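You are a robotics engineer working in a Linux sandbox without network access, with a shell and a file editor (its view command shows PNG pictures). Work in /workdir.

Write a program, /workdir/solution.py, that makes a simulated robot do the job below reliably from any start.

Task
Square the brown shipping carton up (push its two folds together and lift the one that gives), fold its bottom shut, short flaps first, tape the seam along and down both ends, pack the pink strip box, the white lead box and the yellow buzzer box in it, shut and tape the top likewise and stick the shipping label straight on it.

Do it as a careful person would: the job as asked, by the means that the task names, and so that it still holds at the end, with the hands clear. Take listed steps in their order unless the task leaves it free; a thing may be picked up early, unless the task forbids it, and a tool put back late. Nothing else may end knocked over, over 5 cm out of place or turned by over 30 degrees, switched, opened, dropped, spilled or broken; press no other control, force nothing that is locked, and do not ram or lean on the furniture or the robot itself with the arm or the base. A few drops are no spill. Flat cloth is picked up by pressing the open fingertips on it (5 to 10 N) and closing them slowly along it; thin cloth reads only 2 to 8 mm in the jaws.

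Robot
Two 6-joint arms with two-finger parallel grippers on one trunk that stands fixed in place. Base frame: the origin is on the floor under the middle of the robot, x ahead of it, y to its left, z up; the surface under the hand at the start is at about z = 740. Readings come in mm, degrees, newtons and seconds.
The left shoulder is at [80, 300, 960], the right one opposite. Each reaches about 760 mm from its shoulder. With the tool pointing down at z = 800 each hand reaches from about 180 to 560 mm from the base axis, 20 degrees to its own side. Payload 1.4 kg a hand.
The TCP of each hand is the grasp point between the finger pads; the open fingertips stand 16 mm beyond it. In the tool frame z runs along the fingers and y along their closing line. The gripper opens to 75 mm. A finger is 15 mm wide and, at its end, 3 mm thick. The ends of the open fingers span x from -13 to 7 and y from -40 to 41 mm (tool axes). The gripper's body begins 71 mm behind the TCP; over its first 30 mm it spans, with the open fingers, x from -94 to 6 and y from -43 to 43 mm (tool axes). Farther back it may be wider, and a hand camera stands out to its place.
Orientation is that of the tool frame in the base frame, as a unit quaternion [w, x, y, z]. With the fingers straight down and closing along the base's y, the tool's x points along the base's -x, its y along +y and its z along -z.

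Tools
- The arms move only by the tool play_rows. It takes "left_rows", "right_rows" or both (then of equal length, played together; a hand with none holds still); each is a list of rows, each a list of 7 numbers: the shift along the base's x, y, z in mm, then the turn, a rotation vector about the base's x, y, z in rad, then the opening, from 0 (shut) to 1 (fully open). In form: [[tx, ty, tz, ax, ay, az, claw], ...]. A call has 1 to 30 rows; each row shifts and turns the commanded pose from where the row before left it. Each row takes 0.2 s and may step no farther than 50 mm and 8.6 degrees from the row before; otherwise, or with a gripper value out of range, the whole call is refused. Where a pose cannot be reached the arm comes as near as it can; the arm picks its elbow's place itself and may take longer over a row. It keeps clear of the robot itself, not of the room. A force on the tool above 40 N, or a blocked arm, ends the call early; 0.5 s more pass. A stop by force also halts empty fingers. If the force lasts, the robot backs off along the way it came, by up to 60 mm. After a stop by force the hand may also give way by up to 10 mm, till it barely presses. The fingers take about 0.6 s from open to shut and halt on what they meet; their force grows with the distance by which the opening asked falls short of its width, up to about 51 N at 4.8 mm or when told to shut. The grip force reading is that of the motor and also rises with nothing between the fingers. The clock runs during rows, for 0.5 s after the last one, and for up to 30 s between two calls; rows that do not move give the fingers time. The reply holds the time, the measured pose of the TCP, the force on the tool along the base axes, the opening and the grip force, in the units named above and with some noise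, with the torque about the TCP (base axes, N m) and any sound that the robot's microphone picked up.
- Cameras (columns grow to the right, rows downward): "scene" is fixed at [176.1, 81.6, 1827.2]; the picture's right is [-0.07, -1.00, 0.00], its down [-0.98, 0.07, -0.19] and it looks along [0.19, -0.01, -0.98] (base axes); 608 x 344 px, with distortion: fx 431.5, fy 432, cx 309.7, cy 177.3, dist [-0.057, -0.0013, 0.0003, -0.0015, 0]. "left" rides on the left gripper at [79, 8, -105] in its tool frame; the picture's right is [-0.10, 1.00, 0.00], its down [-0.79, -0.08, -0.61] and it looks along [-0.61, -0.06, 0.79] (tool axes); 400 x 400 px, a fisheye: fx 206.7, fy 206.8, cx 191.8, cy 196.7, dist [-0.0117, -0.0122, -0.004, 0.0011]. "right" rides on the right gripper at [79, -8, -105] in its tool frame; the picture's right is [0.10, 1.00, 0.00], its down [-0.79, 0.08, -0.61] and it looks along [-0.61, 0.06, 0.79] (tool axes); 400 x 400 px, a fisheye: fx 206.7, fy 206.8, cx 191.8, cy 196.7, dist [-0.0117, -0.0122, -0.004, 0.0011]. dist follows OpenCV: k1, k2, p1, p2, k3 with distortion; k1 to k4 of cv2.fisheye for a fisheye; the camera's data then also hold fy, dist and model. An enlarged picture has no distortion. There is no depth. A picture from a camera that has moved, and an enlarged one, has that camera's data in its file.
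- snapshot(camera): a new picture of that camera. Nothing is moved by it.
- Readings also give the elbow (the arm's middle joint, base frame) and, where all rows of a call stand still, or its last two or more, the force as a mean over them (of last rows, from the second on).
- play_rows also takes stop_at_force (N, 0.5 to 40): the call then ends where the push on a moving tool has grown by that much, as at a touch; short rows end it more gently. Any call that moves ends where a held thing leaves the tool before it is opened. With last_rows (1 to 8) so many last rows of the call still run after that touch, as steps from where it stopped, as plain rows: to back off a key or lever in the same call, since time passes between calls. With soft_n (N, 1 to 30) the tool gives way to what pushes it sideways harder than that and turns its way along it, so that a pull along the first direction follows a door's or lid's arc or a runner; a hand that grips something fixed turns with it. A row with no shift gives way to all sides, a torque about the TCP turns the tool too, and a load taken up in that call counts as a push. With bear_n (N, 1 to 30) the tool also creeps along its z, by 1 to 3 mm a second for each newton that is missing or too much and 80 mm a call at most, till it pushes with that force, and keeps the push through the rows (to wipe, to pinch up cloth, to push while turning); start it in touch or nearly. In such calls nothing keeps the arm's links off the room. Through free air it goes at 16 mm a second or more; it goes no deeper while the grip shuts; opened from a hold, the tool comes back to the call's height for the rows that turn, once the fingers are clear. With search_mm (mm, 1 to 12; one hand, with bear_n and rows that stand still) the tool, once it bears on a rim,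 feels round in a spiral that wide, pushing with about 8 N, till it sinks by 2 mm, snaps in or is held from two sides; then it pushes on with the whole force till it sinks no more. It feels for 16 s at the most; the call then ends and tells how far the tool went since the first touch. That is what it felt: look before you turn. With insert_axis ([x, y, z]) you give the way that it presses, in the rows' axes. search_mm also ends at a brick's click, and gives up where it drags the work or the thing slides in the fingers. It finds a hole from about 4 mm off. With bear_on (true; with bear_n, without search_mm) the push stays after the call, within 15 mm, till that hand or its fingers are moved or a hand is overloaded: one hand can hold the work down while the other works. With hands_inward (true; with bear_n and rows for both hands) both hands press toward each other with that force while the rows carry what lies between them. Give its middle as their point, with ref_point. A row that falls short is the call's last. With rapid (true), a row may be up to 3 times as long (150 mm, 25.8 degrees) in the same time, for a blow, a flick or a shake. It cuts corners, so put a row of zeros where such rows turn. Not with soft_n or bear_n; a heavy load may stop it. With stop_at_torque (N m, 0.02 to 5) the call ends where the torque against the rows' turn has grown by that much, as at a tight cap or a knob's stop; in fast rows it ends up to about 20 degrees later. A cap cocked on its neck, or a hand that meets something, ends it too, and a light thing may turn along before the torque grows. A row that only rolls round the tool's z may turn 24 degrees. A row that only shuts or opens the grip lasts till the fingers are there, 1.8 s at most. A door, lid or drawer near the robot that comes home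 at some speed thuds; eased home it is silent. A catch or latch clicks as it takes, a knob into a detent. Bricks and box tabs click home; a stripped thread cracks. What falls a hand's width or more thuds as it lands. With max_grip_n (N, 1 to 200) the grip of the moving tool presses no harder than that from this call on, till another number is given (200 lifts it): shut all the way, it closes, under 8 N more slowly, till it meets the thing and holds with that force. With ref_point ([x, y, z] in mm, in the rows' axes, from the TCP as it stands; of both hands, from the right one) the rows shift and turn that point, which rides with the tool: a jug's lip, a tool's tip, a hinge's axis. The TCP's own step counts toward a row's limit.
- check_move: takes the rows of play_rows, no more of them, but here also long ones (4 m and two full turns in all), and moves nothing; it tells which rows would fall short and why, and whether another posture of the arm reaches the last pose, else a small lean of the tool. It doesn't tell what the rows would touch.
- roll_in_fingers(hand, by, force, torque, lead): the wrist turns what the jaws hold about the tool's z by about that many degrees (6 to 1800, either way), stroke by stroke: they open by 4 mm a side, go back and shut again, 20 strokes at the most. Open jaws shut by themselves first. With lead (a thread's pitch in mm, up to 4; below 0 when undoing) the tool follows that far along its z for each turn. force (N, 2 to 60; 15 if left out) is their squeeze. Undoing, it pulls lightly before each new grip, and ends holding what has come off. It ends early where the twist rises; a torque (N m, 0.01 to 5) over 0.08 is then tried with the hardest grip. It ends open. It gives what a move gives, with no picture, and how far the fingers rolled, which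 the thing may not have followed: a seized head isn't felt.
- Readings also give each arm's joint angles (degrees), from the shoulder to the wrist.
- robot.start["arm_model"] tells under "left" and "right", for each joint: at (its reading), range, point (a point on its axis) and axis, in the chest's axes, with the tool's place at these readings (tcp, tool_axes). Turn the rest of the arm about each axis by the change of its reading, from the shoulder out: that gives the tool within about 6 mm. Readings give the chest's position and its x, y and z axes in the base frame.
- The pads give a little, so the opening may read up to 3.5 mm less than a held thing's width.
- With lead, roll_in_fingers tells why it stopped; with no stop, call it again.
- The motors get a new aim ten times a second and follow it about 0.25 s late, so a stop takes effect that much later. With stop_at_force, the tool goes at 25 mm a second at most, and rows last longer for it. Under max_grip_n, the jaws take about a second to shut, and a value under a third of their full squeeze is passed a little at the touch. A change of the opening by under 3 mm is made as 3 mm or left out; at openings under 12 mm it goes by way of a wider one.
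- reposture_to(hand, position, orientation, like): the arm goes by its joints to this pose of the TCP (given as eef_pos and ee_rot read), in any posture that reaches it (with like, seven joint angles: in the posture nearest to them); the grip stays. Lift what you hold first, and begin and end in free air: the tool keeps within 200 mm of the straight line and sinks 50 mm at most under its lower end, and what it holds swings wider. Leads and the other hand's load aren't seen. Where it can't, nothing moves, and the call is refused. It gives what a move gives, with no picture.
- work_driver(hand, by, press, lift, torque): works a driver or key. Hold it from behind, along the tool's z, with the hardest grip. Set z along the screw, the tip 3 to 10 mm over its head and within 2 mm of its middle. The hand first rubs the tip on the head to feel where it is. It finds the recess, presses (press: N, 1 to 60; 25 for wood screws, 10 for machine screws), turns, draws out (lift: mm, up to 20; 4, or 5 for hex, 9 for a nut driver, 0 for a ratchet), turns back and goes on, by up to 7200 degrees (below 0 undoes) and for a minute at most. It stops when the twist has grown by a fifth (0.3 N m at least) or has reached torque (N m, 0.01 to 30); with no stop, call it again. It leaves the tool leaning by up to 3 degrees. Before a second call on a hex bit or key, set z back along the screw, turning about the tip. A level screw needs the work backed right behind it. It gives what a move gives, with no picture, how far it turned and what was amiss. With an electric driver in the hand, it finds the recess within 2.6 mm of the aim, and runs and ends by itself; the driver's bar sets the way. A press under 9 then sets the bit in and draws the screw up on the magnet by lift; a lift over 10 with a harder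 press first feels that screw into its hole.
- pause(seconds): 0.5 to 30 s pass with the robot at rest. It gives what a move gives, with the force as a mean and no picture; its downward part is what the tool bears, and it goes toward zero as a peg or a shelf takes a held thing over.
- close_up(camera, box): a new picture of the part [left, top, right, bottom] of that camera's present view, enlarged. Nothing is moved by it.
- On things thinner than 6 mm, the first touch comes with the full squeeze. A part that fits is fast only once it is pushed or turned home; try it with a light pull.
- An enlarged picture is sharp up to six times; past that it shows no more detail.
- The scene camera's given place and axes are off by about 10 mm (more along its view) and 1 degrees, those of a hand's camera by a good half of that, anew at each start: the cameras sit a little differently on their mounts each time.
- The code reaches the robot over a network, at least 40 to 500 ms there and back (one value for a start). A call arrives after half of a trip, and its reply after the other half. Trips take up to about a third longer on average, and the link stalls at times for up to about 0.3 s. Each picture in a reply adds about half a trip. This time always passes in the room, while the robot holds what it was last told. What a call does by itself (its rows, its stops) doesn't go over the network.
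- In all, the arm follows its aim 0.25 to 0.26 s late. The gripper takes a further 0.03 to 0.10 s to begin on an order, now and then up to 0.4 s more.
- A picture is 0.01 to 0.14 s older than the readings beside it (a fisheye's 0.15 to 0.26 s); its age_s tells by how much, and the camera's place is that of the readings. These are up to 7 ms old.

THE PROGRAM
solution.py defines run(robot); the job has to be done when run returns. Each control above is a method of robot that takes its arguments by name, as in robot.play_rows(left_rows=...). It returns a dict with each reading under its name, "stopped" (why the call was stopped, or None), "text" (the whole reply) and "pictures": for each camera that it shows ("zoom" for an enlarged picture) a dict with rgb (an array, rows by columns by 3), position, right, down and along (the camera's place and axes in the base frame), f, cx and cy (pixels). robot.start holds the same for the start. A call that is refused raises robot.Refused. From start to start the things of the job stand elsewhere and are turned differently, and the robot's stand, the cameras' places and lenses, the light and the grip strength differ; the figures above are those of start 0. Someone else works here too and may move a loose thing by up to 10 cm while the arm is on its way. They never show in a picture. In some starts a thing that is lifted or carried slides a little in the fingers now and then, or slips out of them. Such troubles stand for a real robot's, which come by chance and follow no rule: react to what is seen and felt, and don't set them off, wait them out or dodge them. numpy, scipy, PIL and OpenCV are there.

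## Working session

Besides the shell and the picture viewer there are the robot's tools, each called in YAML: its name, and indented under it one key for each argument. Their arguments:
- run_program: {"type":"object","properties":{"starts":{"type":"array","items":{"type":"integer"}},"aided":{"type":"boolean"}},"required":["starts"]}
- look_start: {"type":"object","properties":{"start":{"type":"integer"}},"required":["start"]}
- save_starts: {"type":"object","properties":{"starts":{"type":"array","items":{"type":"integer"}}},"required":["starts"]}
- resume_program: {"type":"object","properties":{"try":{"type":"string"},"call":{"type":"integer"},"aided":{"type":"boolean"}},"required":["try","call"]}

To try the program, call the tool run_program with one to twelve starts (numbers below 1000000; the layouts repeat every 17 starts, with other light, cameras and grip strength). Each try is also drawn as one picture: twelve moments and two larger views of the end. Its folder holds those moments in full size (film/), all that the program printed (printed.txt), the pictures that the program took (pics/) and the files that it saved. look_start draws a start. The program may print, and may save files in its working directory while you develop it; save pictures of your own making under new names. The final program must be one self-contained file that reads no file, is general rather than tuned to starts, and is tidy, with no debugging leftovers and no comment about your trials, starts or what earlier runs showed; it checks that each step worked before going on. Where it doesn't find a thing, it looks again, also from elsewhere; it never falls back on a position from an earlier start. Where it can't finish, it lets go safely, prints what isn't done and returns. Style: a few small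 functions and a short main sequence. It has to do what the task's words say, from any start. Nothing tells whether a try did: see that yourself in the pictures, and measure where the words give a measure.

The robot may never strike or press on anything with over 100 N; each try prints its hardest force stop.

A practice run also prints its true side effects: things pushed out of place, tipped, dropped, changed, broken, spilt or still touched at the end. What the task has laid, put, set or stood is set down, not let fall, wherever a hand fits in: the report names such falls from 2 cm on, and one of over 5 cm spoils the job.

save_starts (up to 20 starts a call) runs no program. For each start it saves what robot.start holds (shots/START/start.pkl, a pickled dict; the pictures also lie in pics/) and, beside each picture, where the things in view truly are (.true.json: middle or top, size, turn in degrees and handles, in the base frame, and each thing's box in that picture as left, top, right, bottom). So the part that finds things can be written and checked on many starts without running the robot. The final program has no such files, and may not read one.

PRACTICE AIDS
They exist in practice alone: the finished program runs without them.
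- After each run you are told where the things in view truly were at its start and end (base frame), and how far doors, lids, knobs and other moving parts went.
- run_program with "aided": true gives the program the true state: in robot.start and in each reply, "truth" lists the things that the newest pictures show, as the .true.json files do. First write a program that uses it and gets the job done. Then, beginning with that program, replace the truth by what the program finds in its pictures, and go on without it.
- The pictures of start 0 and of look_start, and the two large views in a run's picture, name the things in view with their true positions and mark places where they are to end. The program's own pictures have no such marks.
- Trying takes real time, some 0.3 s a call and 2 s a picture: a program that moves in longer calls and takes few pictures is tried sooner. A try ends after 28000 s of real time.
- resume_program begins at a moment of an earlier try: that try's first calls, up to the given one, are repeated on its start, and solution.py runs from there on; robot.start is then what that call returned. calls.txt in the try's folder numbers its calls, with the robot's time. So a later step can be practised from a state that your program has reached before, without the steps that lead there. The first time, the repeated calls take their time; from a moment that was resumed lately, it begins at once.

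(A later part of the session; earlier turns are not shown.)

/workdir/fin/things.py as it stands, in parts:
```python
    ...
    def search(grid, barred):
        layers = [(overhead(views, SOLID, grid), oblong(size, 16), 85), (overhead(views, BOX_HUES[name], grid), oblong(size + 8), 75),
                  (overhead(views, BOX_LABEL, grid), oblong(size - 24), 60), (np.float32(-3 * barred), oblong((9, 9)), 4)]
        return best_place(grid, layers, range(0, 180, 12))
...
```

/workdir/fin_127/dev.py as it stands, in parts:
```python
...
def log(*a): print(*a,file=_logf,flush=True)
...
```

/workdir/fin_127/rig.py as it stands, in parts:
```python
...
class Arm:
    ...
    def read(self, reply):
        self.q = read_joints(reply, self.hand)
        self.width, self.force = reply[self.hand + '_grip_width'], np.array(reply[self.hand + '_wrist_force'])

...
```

View /workdir/pics/m.png

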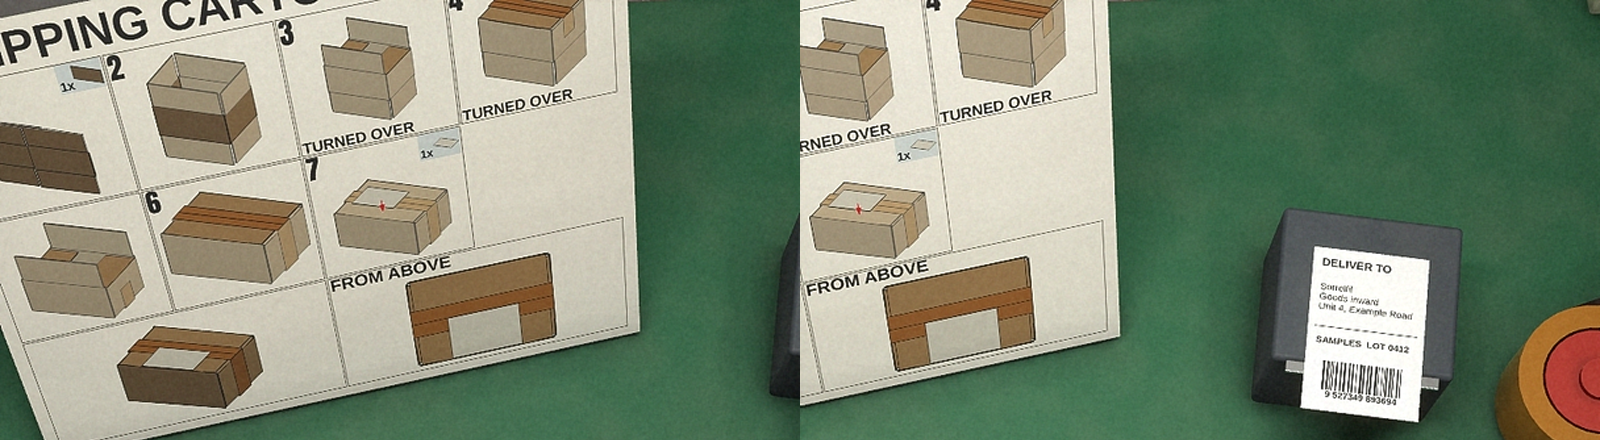

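```bash
cd /workdir && sed -n 232,262p runs/129_start89/log.txt | cut -c1-150 | grep -v score; echo; sed -n 190,262p runs/129_start99/log.txt | cut -c1-140| grep -v "score\|arrived"
```

```text
   #69 t1334 slr [413.3 -67.4 843. ] yaw -0.5 tip 0 w=91 n=50 f=43 l=89 r=89 fit 0.45 | off [ 0.3 -1.7] -0.4  tip 0
   slid t1348 l at [367.5  67.1 826.3] err [ 2.5 -0.   0.7] 1.2deg F [-3.7  7.2 -1.3] w 55.8
   slid t1348 r at [ 424.  -181.   825.5] err [-7.5  6.3  0.1] 2.6deg F [ 3.1 -5.7  1.8] w 56.5
   #70 t1352 slr [399.7 -59.5 843. ] yaw 46.0 tip 0 w=91 n=50 f=43 l=89 r=89 fit 0.44 | off [ 1.6 -1.4] -0.2  tip 0
turning grip 25 10
   #71 t1369 gun [ 529. -523.] 32 err [-0.9 -1.8] -0.6 ['r']
    arrived [ 0.8 -1.5  0.5]
   grip t1378 r at [ 503.4 -560.8  765.4] err [ 0.8 -1.1  1.4] 0.3deg F [ 2.7 -1.3  0.8] w 22.0
   #72 t1390 sl [398.8 -58.8 843. ] yaw 46.2 tip 0 w=91 n=48 f=45 l=89 r=89 fit 0.54 | off [ 0.6 -0.7] 0.1  tip 0
   #73 t1404 s [399.3 -58.8 843. ] yaw 46.0 tip 0 w=91 n=84 f=90 l=89 r=89 fit -0.02 | off [ 0.7 -0.6] -0.4 n-7 tip 0
MISHAP the carton is not as it should be call 848 
   #74 t1438 gun [ 538. -525.] 31 err [-0.2  0.5] -0.2 ['r']
   #75 t1446 sr [398.8 -59.  843. ] yaw 46.4 tip 0 w=91 n=58 f=53 l=83 r=85 fit 0.51 | off [ 0.3 -0.9] 0.1 n+5 l-6 tip 0
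   #76 t1446 gun [ 539. -525.] 31 err [ 1.1 -0.3] -0.1 ['r']
   #77 t1446 label [ 498. -334.] -10 err [0.3 1. ] -0.5 ['s', 'r']
site (10, 20, 4) worth 10
turning grip 25 10
   #78 t1461 gun [ 537. -525.] 31 err [-0.9  0.3] -0.2 ['r']
    arrived [ 0.8 -0.3 -0.9]
   grip t1470 r at [ 510.9 -560.7  763.1] err [ 1.3  0.3 -0.9] 0.3deg F [ 0.3 -0.8 -0.8] w 22.0
   #79 t1480 sl [398.9 -59.2 843. ] yaw 46.3 tip 0 w=91 n=52 f=52 l=83 r=85 fit 0.46 | off [ 0.4 -1. ] -0.0 l-6 tip 0
   #80 t1495 s [399.5 -58.4 843. ] yaw 46.0 tip 0 w=91 n=89 f=90 l=83 r=85 fit 0.04 | off [ 0.4 -0.4] -0.1 l-7 r-5 tip 0
MISHAP the carton is not as it should be call 897 
   #81 t1526 gun [ 546. -534.] 30 err [-2.  -1.7] -0.3 ['r']
   #82 t1534 sr [399.3 -58.8 843. ] yaw 46.2 tip 0 w=91 n=58 f=53 l=83 r=87 fit 0.53 | off [ 0.2 -1. ] 0.2 n+5 l-6 tip 0

   #57 t829 sl [386.4  41.7 843. ] yaw -0.9 tip 0 w=94 n=1 f=-4 l=-1 r=1 fit 0.53 | off [-0.2 -1. ] -0.3  tip 0
   down 130 t834 l at [390.4  62.8 913.2] err [-2.4  3.  -5.1] 0.8deg F [-1.4 -0.6  0.3] w 54.0
   down 85 t838 l at [407.7  58.6 873.8] err [-0.2 -0.9 -0.1] 0.4deg F [-4.2  4.7 -1.9] w 54.0
   down 48 t840 l at [419.4  59.2 837.9] err [-0.8 -0.1 -0.6] 0.3deg F [-3.   3.2 -0.2] w 54.0
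   down 22 t842 l at [419.5  59.2 811.8] err [-0.7 -0.1 -0.6] 0.3deg F [-2.3  3.4  0.1] w 54.0
   down -2 t843 l at [418.8  60.2 791.7] err [-1.3  0.9  3.3] 0.5deg F [ 0.   0.7 -0.1] w 54.0
   #58 t850 sl [390.5  43.2 843. ] yaw -1.4 tip 0 w=94 n=1 f=-4 l=-1 r=1 fit 0.64 | off [-0.8 -0.8] 0.1  tip 0
    packed 0.98
     boxes pink  [-346.  138.  -85.] -98 tilt 0 white [-56.  36. -77.] -90 tilt 0 yello [-265.  -43.  -86.] -177 tilt 0
   #60 t858 yellow [356. 311.] -0 err [2.5 1.3] -0.1 ['s', 'l']
   grip t867 l at [318.2 309.7 770.6] err [-4.2 -0.9 -0.6] 0.5deg F [ 2.8  1.1 -0.1] w 53.0
   #61 t876 sl [390.6  43.9 843. ] yaw -1.8 tip 0 w=94 n=1 f=-4 l=-1 r=1 fit 0.80 | off [-0.7 -0. ] -0.3  tip 0
   down 130 t879 l at [395.3  16.4 913.3] err [-0.4 -0.2  1.1] 0.7deg F [-6.4  2.8 -2.6] w 52.6
   down 85 t882 l at [411.5  14.9 866.9] err [ 0.7 -1.2 -1. ] 0.7deg F [-1.2  2.7 -2. ] w 52.6
   down 48 t885 l at [420.9  16.7 837. ] err [-2.2  1.   4.5] 0.2deg F [-0.8  2.6  9.2] w 52.6
   down 22 t888 l at [417.7  13.1 799.5] err [-5.4 -2.6 -6.9] 1.7deg F [ 0.5 -0.3 -4.2] w 52.4
   down -2 t890 l at [418.8  13.5 797.8] err [-4.3 -2.2 15.4] 1.4deg F [-1.5  1.7  7.2] w 52.6
   #62 t896 sl [392.5  37.6 843. ] yaw -1.7 tip 0 w=94 n=1 f=-4 l=-1 r=1 fit 0.79 | off [-0.9 -0.6] -0.5  tip 0
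   down 130 t900 l at [396.3  11.  912.7] err [-1.4  0.8  0.4] 0.5deg F [-5.7  3.9 -3.4] w 52.6
   down 85 t903 l at [415.    9.3 868.6] err [ 2.2 -0.5  0.7] 1.0deg F [ 0.7 -0.9 -3.4] w 52.6
   down 48 t905 l at [426.3   9.8 833.4] err [1.2 0.4 1. ] 0.8deg F [-3.1  3.   0.8] w 52.6
   down 22 t908 l at [426.    8.8 806.5] err [ 0.9 -0.6  0.1] 0.1deg F [-4.4  3.1 -0.1] w 52.6
   down -2 t910 l at [425.9  10.  798.3] err [ 0.8  0.6 15.9] 1.4deg F [-3.7  1.8  6.5] w 52.6
   #63 t915 sl [392.5  32.8 843. ] yaw -2.8 tip 0 w=94 n=1 f=-4 l=-1 r=1 fit 0.79 | off [-1.  -0.6] -0.6  tip 0
   down 130 t919 l at [397.    4.9 912.9] err [-0.1 -0.4  0.6] 0.4deg F [-6.   3.6 -2.5] w 52.6
   down 85 t922 l at [412.3   3.5 865.6] err [ 0.  -1.  -2.4] 0.3deg F [-0.9  1.1 -3.1] w 52.6
   down 48 t925 l at [426.1   3.7 830.8] err [ 1.5 -0.3 -1.6] 0.4deg F [-4.6  2.   0.3] w 52.6
   down 22 t928 l at [424.8   3.2 805.5] err [ 0.2 -0.8 -1. ] 0.3deg F [-3.8  3.1 -0.1] w 52.6
   down -2 t930 l at [427.3   2.1 797.7] err [ 2.7 -1.9 15.3] 1.6deg F [-2.4  1.9  6.7] w 52.4
MISHAP the yellow box does not go into the carton call 755 
   #64 t954 yellow [371. 310.] -2 err [ 2.7 -0.6] -1.2 ['s', 'l']
   #65 t956 s [394.1  27.9 843. ] yaw -2.8 tip 0 w=94 n=1 f=-1 l=-2 r=1 fit 0.71 | off [-0.1 -1.3] -0.1  tip 0
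   #66 t958 gun [ 461. -596.] 29 err [-0.5  0.6] 0.3 ['s', 'r']
   #67 t958 label [ 570. -408.] -28 err [-2.5  1.2] 0.1 ['s', 'r']
   #68 t958 yellow [367. 310.] -2 err [-1.4 -1. ] -1.1 ['s', 'l']
   #69 t958 pink [535. 385.] 80 err [-2.1 -0.7] 0.6 ['s', 'l']
   #70 t966 yellow [371. 311.] -2 err [2.7 0.3] -0.8 ['s', 'l']
   grip t976 l at [339.7 311.8 772.7] err [2.  0.  1.4] 0.4deg F [0.3 0.7 0.1] w 53.0
   #71 t984 sl [393.2  28.7 843. ] yaw -3.2 tip 0 w=94 n=1 f=-1 l=-2 r=1 fit 0.79 | off [-1.1 -0.6] -0.4  tip 0
   down 130 t988 l at [396.5   0.5 913. ] err [-1.1 -0.7  0.7] 0.6deg F [-6.   4.3 -1.5] w 53.0
   down 85 t992 l at [412.5  -0.6 866.8] err [-0.2 -0.9 -1.2] 0.3deg F [-0.5 -0.3 -3.2] w 53.0
   down 48 t995 l at [427.9  -4.2 832.4] err [ 2.9 -3.9 -0. ] 0.9deg F [-4.4  3.3 -1.1] w 53.0
   down 22 t997 l at [426.   -0.4 807.8] err [ 1.  -0.1  1.4] 0.7deg F [-2.2  2.3  0.1] w 53.0
   down -2 t998 l at [425.3  -0.9 786.9] err [ 0.3 -0.6  4.4] 1.0deg F [-0.4 -0.8  1.8] w 53.0
   #72 t1004 sl [394.6  27.8 843. ] yaw -3.1 tip 0 w=94 n=1 f=-1 l=-2 r=1 fit 0.65 | off [-0.9 -0.9] -0.7  tip 0
    packed 0.89
     boxes pink  [-365.  123.  -85.] -98 tilt 0 white [-57.  35. -77.] -91 tilt 0 yello [ 56.  39. -79.] 95 tilt 0
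   #74 t1013 pink [537. 384.] 79 err [ 0.1 -1.9] 0.4 ['s', 'l']
   grip t1023 l at [537.1 387.9 774. ] err [-0.5  0.3 -0.9] 0.3deg F [-6.4 -0.2  2. ] w 51.0
   #75 t1032 sl [395.3  27.1 843. ] yaw -3.5 tip 0 w=94 n=1 f=-1 l=-2 r=1 fit 0.57 | off [-0.2 -1.7] -1.1  tip 0
   down 130 t1036 l at [389.3  30.1 916.1] err [-0.2 -0.9  0.2] 0.2deg F [-4.9  4.9 -2.5] w 50.8
   down 85 t1038 l at [374.1  32.6 871.1] err [-1.7  0.7 -0.2] 0.4deg F [-3.4  1.2 -0.3] w 50.8
   down 48 t1041 l at [365.6  32.7 834.6] err [ 1.   0.1 -0.8] 0.2deg F [-5.6  3.9 -1.3] w 50.8
   down 22 t1044 l at [363.7  33.5 807.5] err [-0.9  0.9 -1.9] 0.4deg F [-5.8  4.5 -1.1] w 50.8
   down -2 t1046 l at [362.9  34.2 788.9] err [-1.7  1.7  3.4] 0.4deg F [ 0.  -0.2  1.4] w 50.8
   #76 t1052 sl [394.4  25.3 843. ] yaw -2.6 tip 0 w=94 n=1 f=-1 l=-2 r=1 fit 0.54 | off [ 2.4 -3.7] 0.6 f+5 tip 0
    packed 0.97
     boxes pink  [ -4. -38. -78.] -91 tilt 0 white [-60.  36. -77.] -89 tilt 0 yello [ 55.  35. -79.] 94 tilt 0
== 7 fold_top_short_flaps call 869 t1052
   #78 t1063 slr [391.4  28.9 843. ] yaw -3.2 tip 0 w=92 n=1 f=-1 l=-1 r=-1 fit 0.39 | off [-0.6 -0.1] 0.0 f+5 tip 0
    short by 3
   short t1076 l at [392.1 102.1 822.4] err [-3.5 -2.5 -3.5] 0.9deg F [ 1.3 -2.8  4.2] w 0.0
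```

```bash
cd /workdir && python3 - <<'E'
import glob,re,numpy as np
np.set_printoptions(precision=1,suppress=True,linewidth=200)
P={}
for f in sorted(glob.glob('runs/12[4-9]_start*/log.txt')):
    L=open(f).read().split('\n'); k=0; hits=[]
    for l in L:
        if l.strip().startswith('down ') and ' at [' in l:
            h=int(l.split()[1]); F=[float(x) for x in re.search(r'F \[(.*?)\]',l)[1].split()]; e=[float(x) for x in re.search(r'err \[(.*?)\]',l)[1].split()]
            if h>0 and (F[2]>4.5 or e[2]>4) or h<0 and e[2]>8: hits.append((['white','yellow','pink','?'][min(k,3)],h,round(e[2]),round(F[2])))
        if l.strip().startswith('boxes'):
            n=['white','yello','pink','?'][min(k,3)]; k+=1
            m=re.search(n+r'\s+\[(.*?)\]',l) if n!='?' else None
            if m: P.setdefault(n,[]).append([float(x) for x in m[1].split()])
    if hits: print(f.split('/')[1],hits)
for n,p in P.items(): p=np.array(p); print(n,len(p),p.mean(0),p.std(0),p.min(0),p.max(0))
E
H=400 python3 lk.py 129_start89 73 80 s; cat fin/track.py
```

```text
124_start36 [('white', 85, 4, -2), ('white', 48, 4, -2), ('white', -2, 18, 1), ('white', 85, 6, -2), ('white', 48, 8, -4), ('white', -2, 18, 1), ('white', 85, 8, -2), ('white', 48, 8, -4), ('white', -2, 19, 0), ('white', -2, 14, 1), ('white', -2, 12, 1), ('yellow', 130, 11, -2), ('yellow', 48, 5, 1), ('yellow', -2, 14, 2), ('yellow', 130, 8, -3), ('yellow', -2, 14, 2), ('yellow', 130, 9, -2), ('yellow', 85, 7, -4), ('yellow', -2, 14, 2), ('yellow', 130, 8, -3), ('yellow', 85, 5, -3), ('yellow', -2, 16, 1), ('yellow', 130, 4, 0), ('yellow', -2, 16, 1), ('yellow', -2, 16, 2), ('yellow', -2, 15, 1), ('yellow', 48, 5, -1), ('yellow', -2, 14, 0), ('yellow', 130, 6, 1), ('yellow', -2, 16, 2)]
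124_start49 [('pink', 22, 4, -1)]
126_start64 [('yellow', 130, 4, 3), ('yellow', 85, 6, 4), ('yellow', 48, 4, 9), ('yellow', 22, -9, 5), ('yellow', -2, 15, 7), ('yellow', 48, 4, 7), ('yellow', -2, 15, 8), ('yellow', 85, 7, 0), ('yellow', 48, 6, 5), ('yellow', -2, 15, 5)]
127_start71 [('yellow', -2, 11, 5), ('pink', -2, 10, 4)]
127_start72 [('pink', -2, 13, 7), ('pink', -2, 13, 8)]
127_start80 [('yellow', -2, 8, 4)]
129_start95 [('white', 48, 4, -1), ('pink', -2, 9, 3)]
129_start99 [('yellow', 48, 4, 9), ('yellow', -2, 15, 7), ('yellow', -2, 16, 6), ('yellow', -2, 15, 7)]
white 42 [-52.5  36.4 -77. ] [3.3 2.3 0. ] [-58.  30. -77.] [-42.  43. -77.]
yello 40 [ 60.3  39.1 -79. ] [3.8 2.9 0. ] [ 51.  31. -79.] [ 65.  46. -79.]
pink 40 [ -1.3 -36.6 -78.2] [4.9 3.3 1.3] [ -9. -43. -86.] [ 15. -30. -77.]
from carton import *

EDGE_SPOTS = np.array([np.roll((1, side, along), 0) if k == 0 else (1, along, side) for k in (0, 1) for side in (-1, 1) for along in np.linspace(-0.86, 0.86, 7)], float)
EDGE_OUT = np.where(np.abs(EDGE_SPOTS) == 1, EDGE_SPOTS, 0) * (0, 1, 1)
EDGE_RUN = np.abs(EDGE_OUT[:, [0, 2, 1]])
CARTON = {'card': 1, 'tape': 0.8, 'green': -1, 'grey': -0.8, 'pink': -0.3, 'yellow': -0.3, 'red': -0.3}
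TICKS = np.linspace(-1, 1, 41)
NAMES = ('x', 'y', 'yaw', 'walls', *FLAPS)


def depths(panels, eye, points):
    """How far behind each point its line of sight passes through each panel; inf where it misses."""
    normals = units(np.cross(panels[:, 1], panels[:, 2]))
    local = np.linalg.inv(np.stack([panels[:, 1], panels[:, 2], normals], 1))
    start, ways = (eye - panels[:, :1]) @ local, units(points - eye) @ local
    far = -start[..., 2] / (ways[..., 2] + 1e-9)
    hit = (np.abs(start + far[..., None] * ways).max(-1) < 1) & (far > 0)
    return np.where(hit, far - np.linalg.norm(points - eye, axis=1), np.inf)


def edge_profiles(view, carton, reach):
    """For the edge spots that a view shows: their numbers, their directions across the edge, and how well the picture fits each shift that way."""
    panels, eye = carton.panels(), view.T[:3, 3]
    points, runs, outs = ((table @ panels).reshape(-1, 3) for table in (EDGE_SPOTS, EDGE_RUN, EDGE_OUT))
    normals = units(np.cross(runs, outs))
    across = units(np.cross(runs, points - eye))
    across *= np.sign((across * outs).sum(1))[:, None]
    points = points + 2 * np.abs((normals * across).sum(1))[:, None] * across
    beyond = depths(panels, eye, points + 3.5 * across)
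    parallel = np.abs(normals[::len(EDGE_SPOTS)] @ normals.T) > 0.94
    px = view.project(points + np.array([0 * across, across, units(runs)]))
    shown = np.flatnonzero((beyond.min(0) > -12) & ~(parallel & (beyond < 25)).any(0) & (depths(panels, eye, points - 2.5 * across).min(0) > -25)
                           & np.isfinite(px).all((0, 2)) & (resample(view, view.free, points[None])[0] > 0.5))
    if not len(shown):
        return shown, across[shown], np.zeros((0, len(TICKS))), np.zeros(0), np.zeros(0)
    spot, step, run = (a[shown, None, None] for a in (px[0], px[1] - px[0], px[2] - px[0]))
    scale = np.linalg.norm(step, axis=-1, keepdims=True)
    lines = spot + reach * TICKS[:, None] * step + vec(-2.5, 0, 2.5)[:, None, None] * run
    half = np.maximum(max(1.0, reach / 20), 1.0 / scale) * step
    inner, outer = (cv2.remap(view.layers, (lines + s * half).reshape(len(shown), -1, 2).astype(np.float32), None, cv2.INTER_LINEAR).reshape(len(shown), 3, -1, 4) for s in (-1, 1))
    free = np.minimum(inner[..., 3], outer[..., 3]).min(1) > 0.99
    change = ((inner - outer)[..., :2].mean(1) ** 2).sum(-1)
    edge = change / (change + 100) * free
    card = (inner + outer)[..., 2].mean(1) / 2
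    outline = np.isinf(beyond.min(0))[shown]
    behind = np.exp(-np.abs(TICKS[:, None] - TICKS) * 3) * (TICKS[:, None] > TICKS + 0.06) / 5
    weight = np.sqrt(np.linalg.norm(runs[shown], axis=1) / 60) * (0.8 if view.camera == 'scene' else np.minimum(1, scale.ravel() / 0.9))
    inside, outside = (free - card) @ behind.T, card @ behind
    fit = edge - 0.4 * free - 0.25 * inside - 0.1 * outline[:, None] * outside
    return shown, across[shown], fit * weight[:, None], weight, outline


def varied(carton, change):
    return carton.changed(*change[:3], **{name: carton.angles[name] + c for name, c in zip(NAMES[3:], change[3:])})


def strayed(carton, guess):
    """The change that leads from the guess to the carton."""
    turns = {name: carton.angles[name] for name in NAMES[3:]}
    S = guess.changed(**turns).S
    yaw = azimuth_of(turn(Z, -azimuth_of(S[:3, 0])) @ carton.S[:3, 0])
    return np.r_[(carton.S - S)[:2, 3], yaw, [turns[name] - guess.angles[name] for name in turns]]


def snug(views, carton, reach, guess, spread):
    """Shift the carton's edges by up to reach so that they fit the pictures best; also gives the fit."""
    spots = [(EDGE_SPOTS @ varied(carton, change).panels()).reshape(-1, 3) for change in np.eye(9, 8)]
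    found = [edge_profiles(view, carton, reach) for view in views]
    shown, across, fits, weights, outline = (np.concatenate(part) for part in zip(*found))
    slopes = ((np.array(spots[:-1]) - spots[-1])[:, shown] * across).sum(2)
    fits = np.pad(gaussian_filter1d(fits, max(2, 1.2 * 20 / reach), axis=1, mode='nearest'), ((0, 0), (1, 1)), 'minimum')
    rows, off = np.arange(len(shown)), strayed(carton, guess)

    def score(changes):
        ticks = (changes @ slopes * (20 / reach) + 21.5).clip(0, 42).astype(int)
        return fits[rows, ticks].sum(1) - 1.5 * np.log1p(((off + changes) / spread) ** 2).sum(1)
    random = np.random.default_rng(0)
    middle, width = np.zeros(8), np.minimum(reach * vec(0.4, 0.4, 0.15, 0.2, 0.3, 0.3, 0.3, 0.3), spread)
    for _ in range(8):
        changes = middle + width * random.normal(size=(250, 8))
        best = changes[np.argsort(-score(changes))[:20]]
        middle, width = best.mean(0), 0.3 * width + 0.7 * best.std(0)
    return varied(carton, middle), score(middle[None])[0], weights[outline > 0].sum()


def prepare(view):
    card = evidence(view, CARTON)
    logs = 100 * np.log(cv2.GaussianBlur(view.rgb.astype(np.float32), (0, 0), 0.7) + 8)
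    view.layers = np.dstack([logs.mean(2), 1.5 * (logs[..., 0] - logs[..., 1]), card, view.free]).astype(np.float32)


def track(views, guess, loose):
    """The carton near a guess that fits the pictures best, with the angles that are loose; and how well it fits."""
    for view in views:
        prepare(view)
    spread = vec(12, 12, 4, *(25 if name in loose else 3 for name in NAMES[3:]))

    def best_of(cartons, *reaches):
        for reach in reaches:
            fits = sorted((snug(views, carton, reach, guess, spread) for carton in cartons), key=lambda fit: -fit[1])
            cartons = [fit[0] for fit in fits[:max(2, len(fits) // 4)]]
        return fits[0]

    def unfolded(best):
        for name in loose:
            tried = best_of([best[0].changed(**{name: angle}) for angle in range(2, 104, 12)], 14)[0]
            best = best_of([best[0], tried, tried], 8)
        return best
    best = unfolded(best_of([guess, best_of([guess], 32)[0]], 14, 8))
    for yaw, enough in ((0, 0.2), (22, 0.1), (-22, 0.1)):
        if best[1] < enough * best[2]:
            starts = [guess, guess.changed(**best[0].angles)][:1 + bool(loose)]
            wide = [start.changed(x, y, yaw) for x, y in itertools.product(range(-90, 91, 36), repeat=2) for start in starts]
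            best = max(best, unfolded(best_of(wide, 36, 22, 14, 8)), key=lambda fit: fit[1])
    return Carton(best[0].S, **{**guess.angles, **{name: best[0].angles[name] for name in loose}}), best[1] / max(best[2], 1)
```

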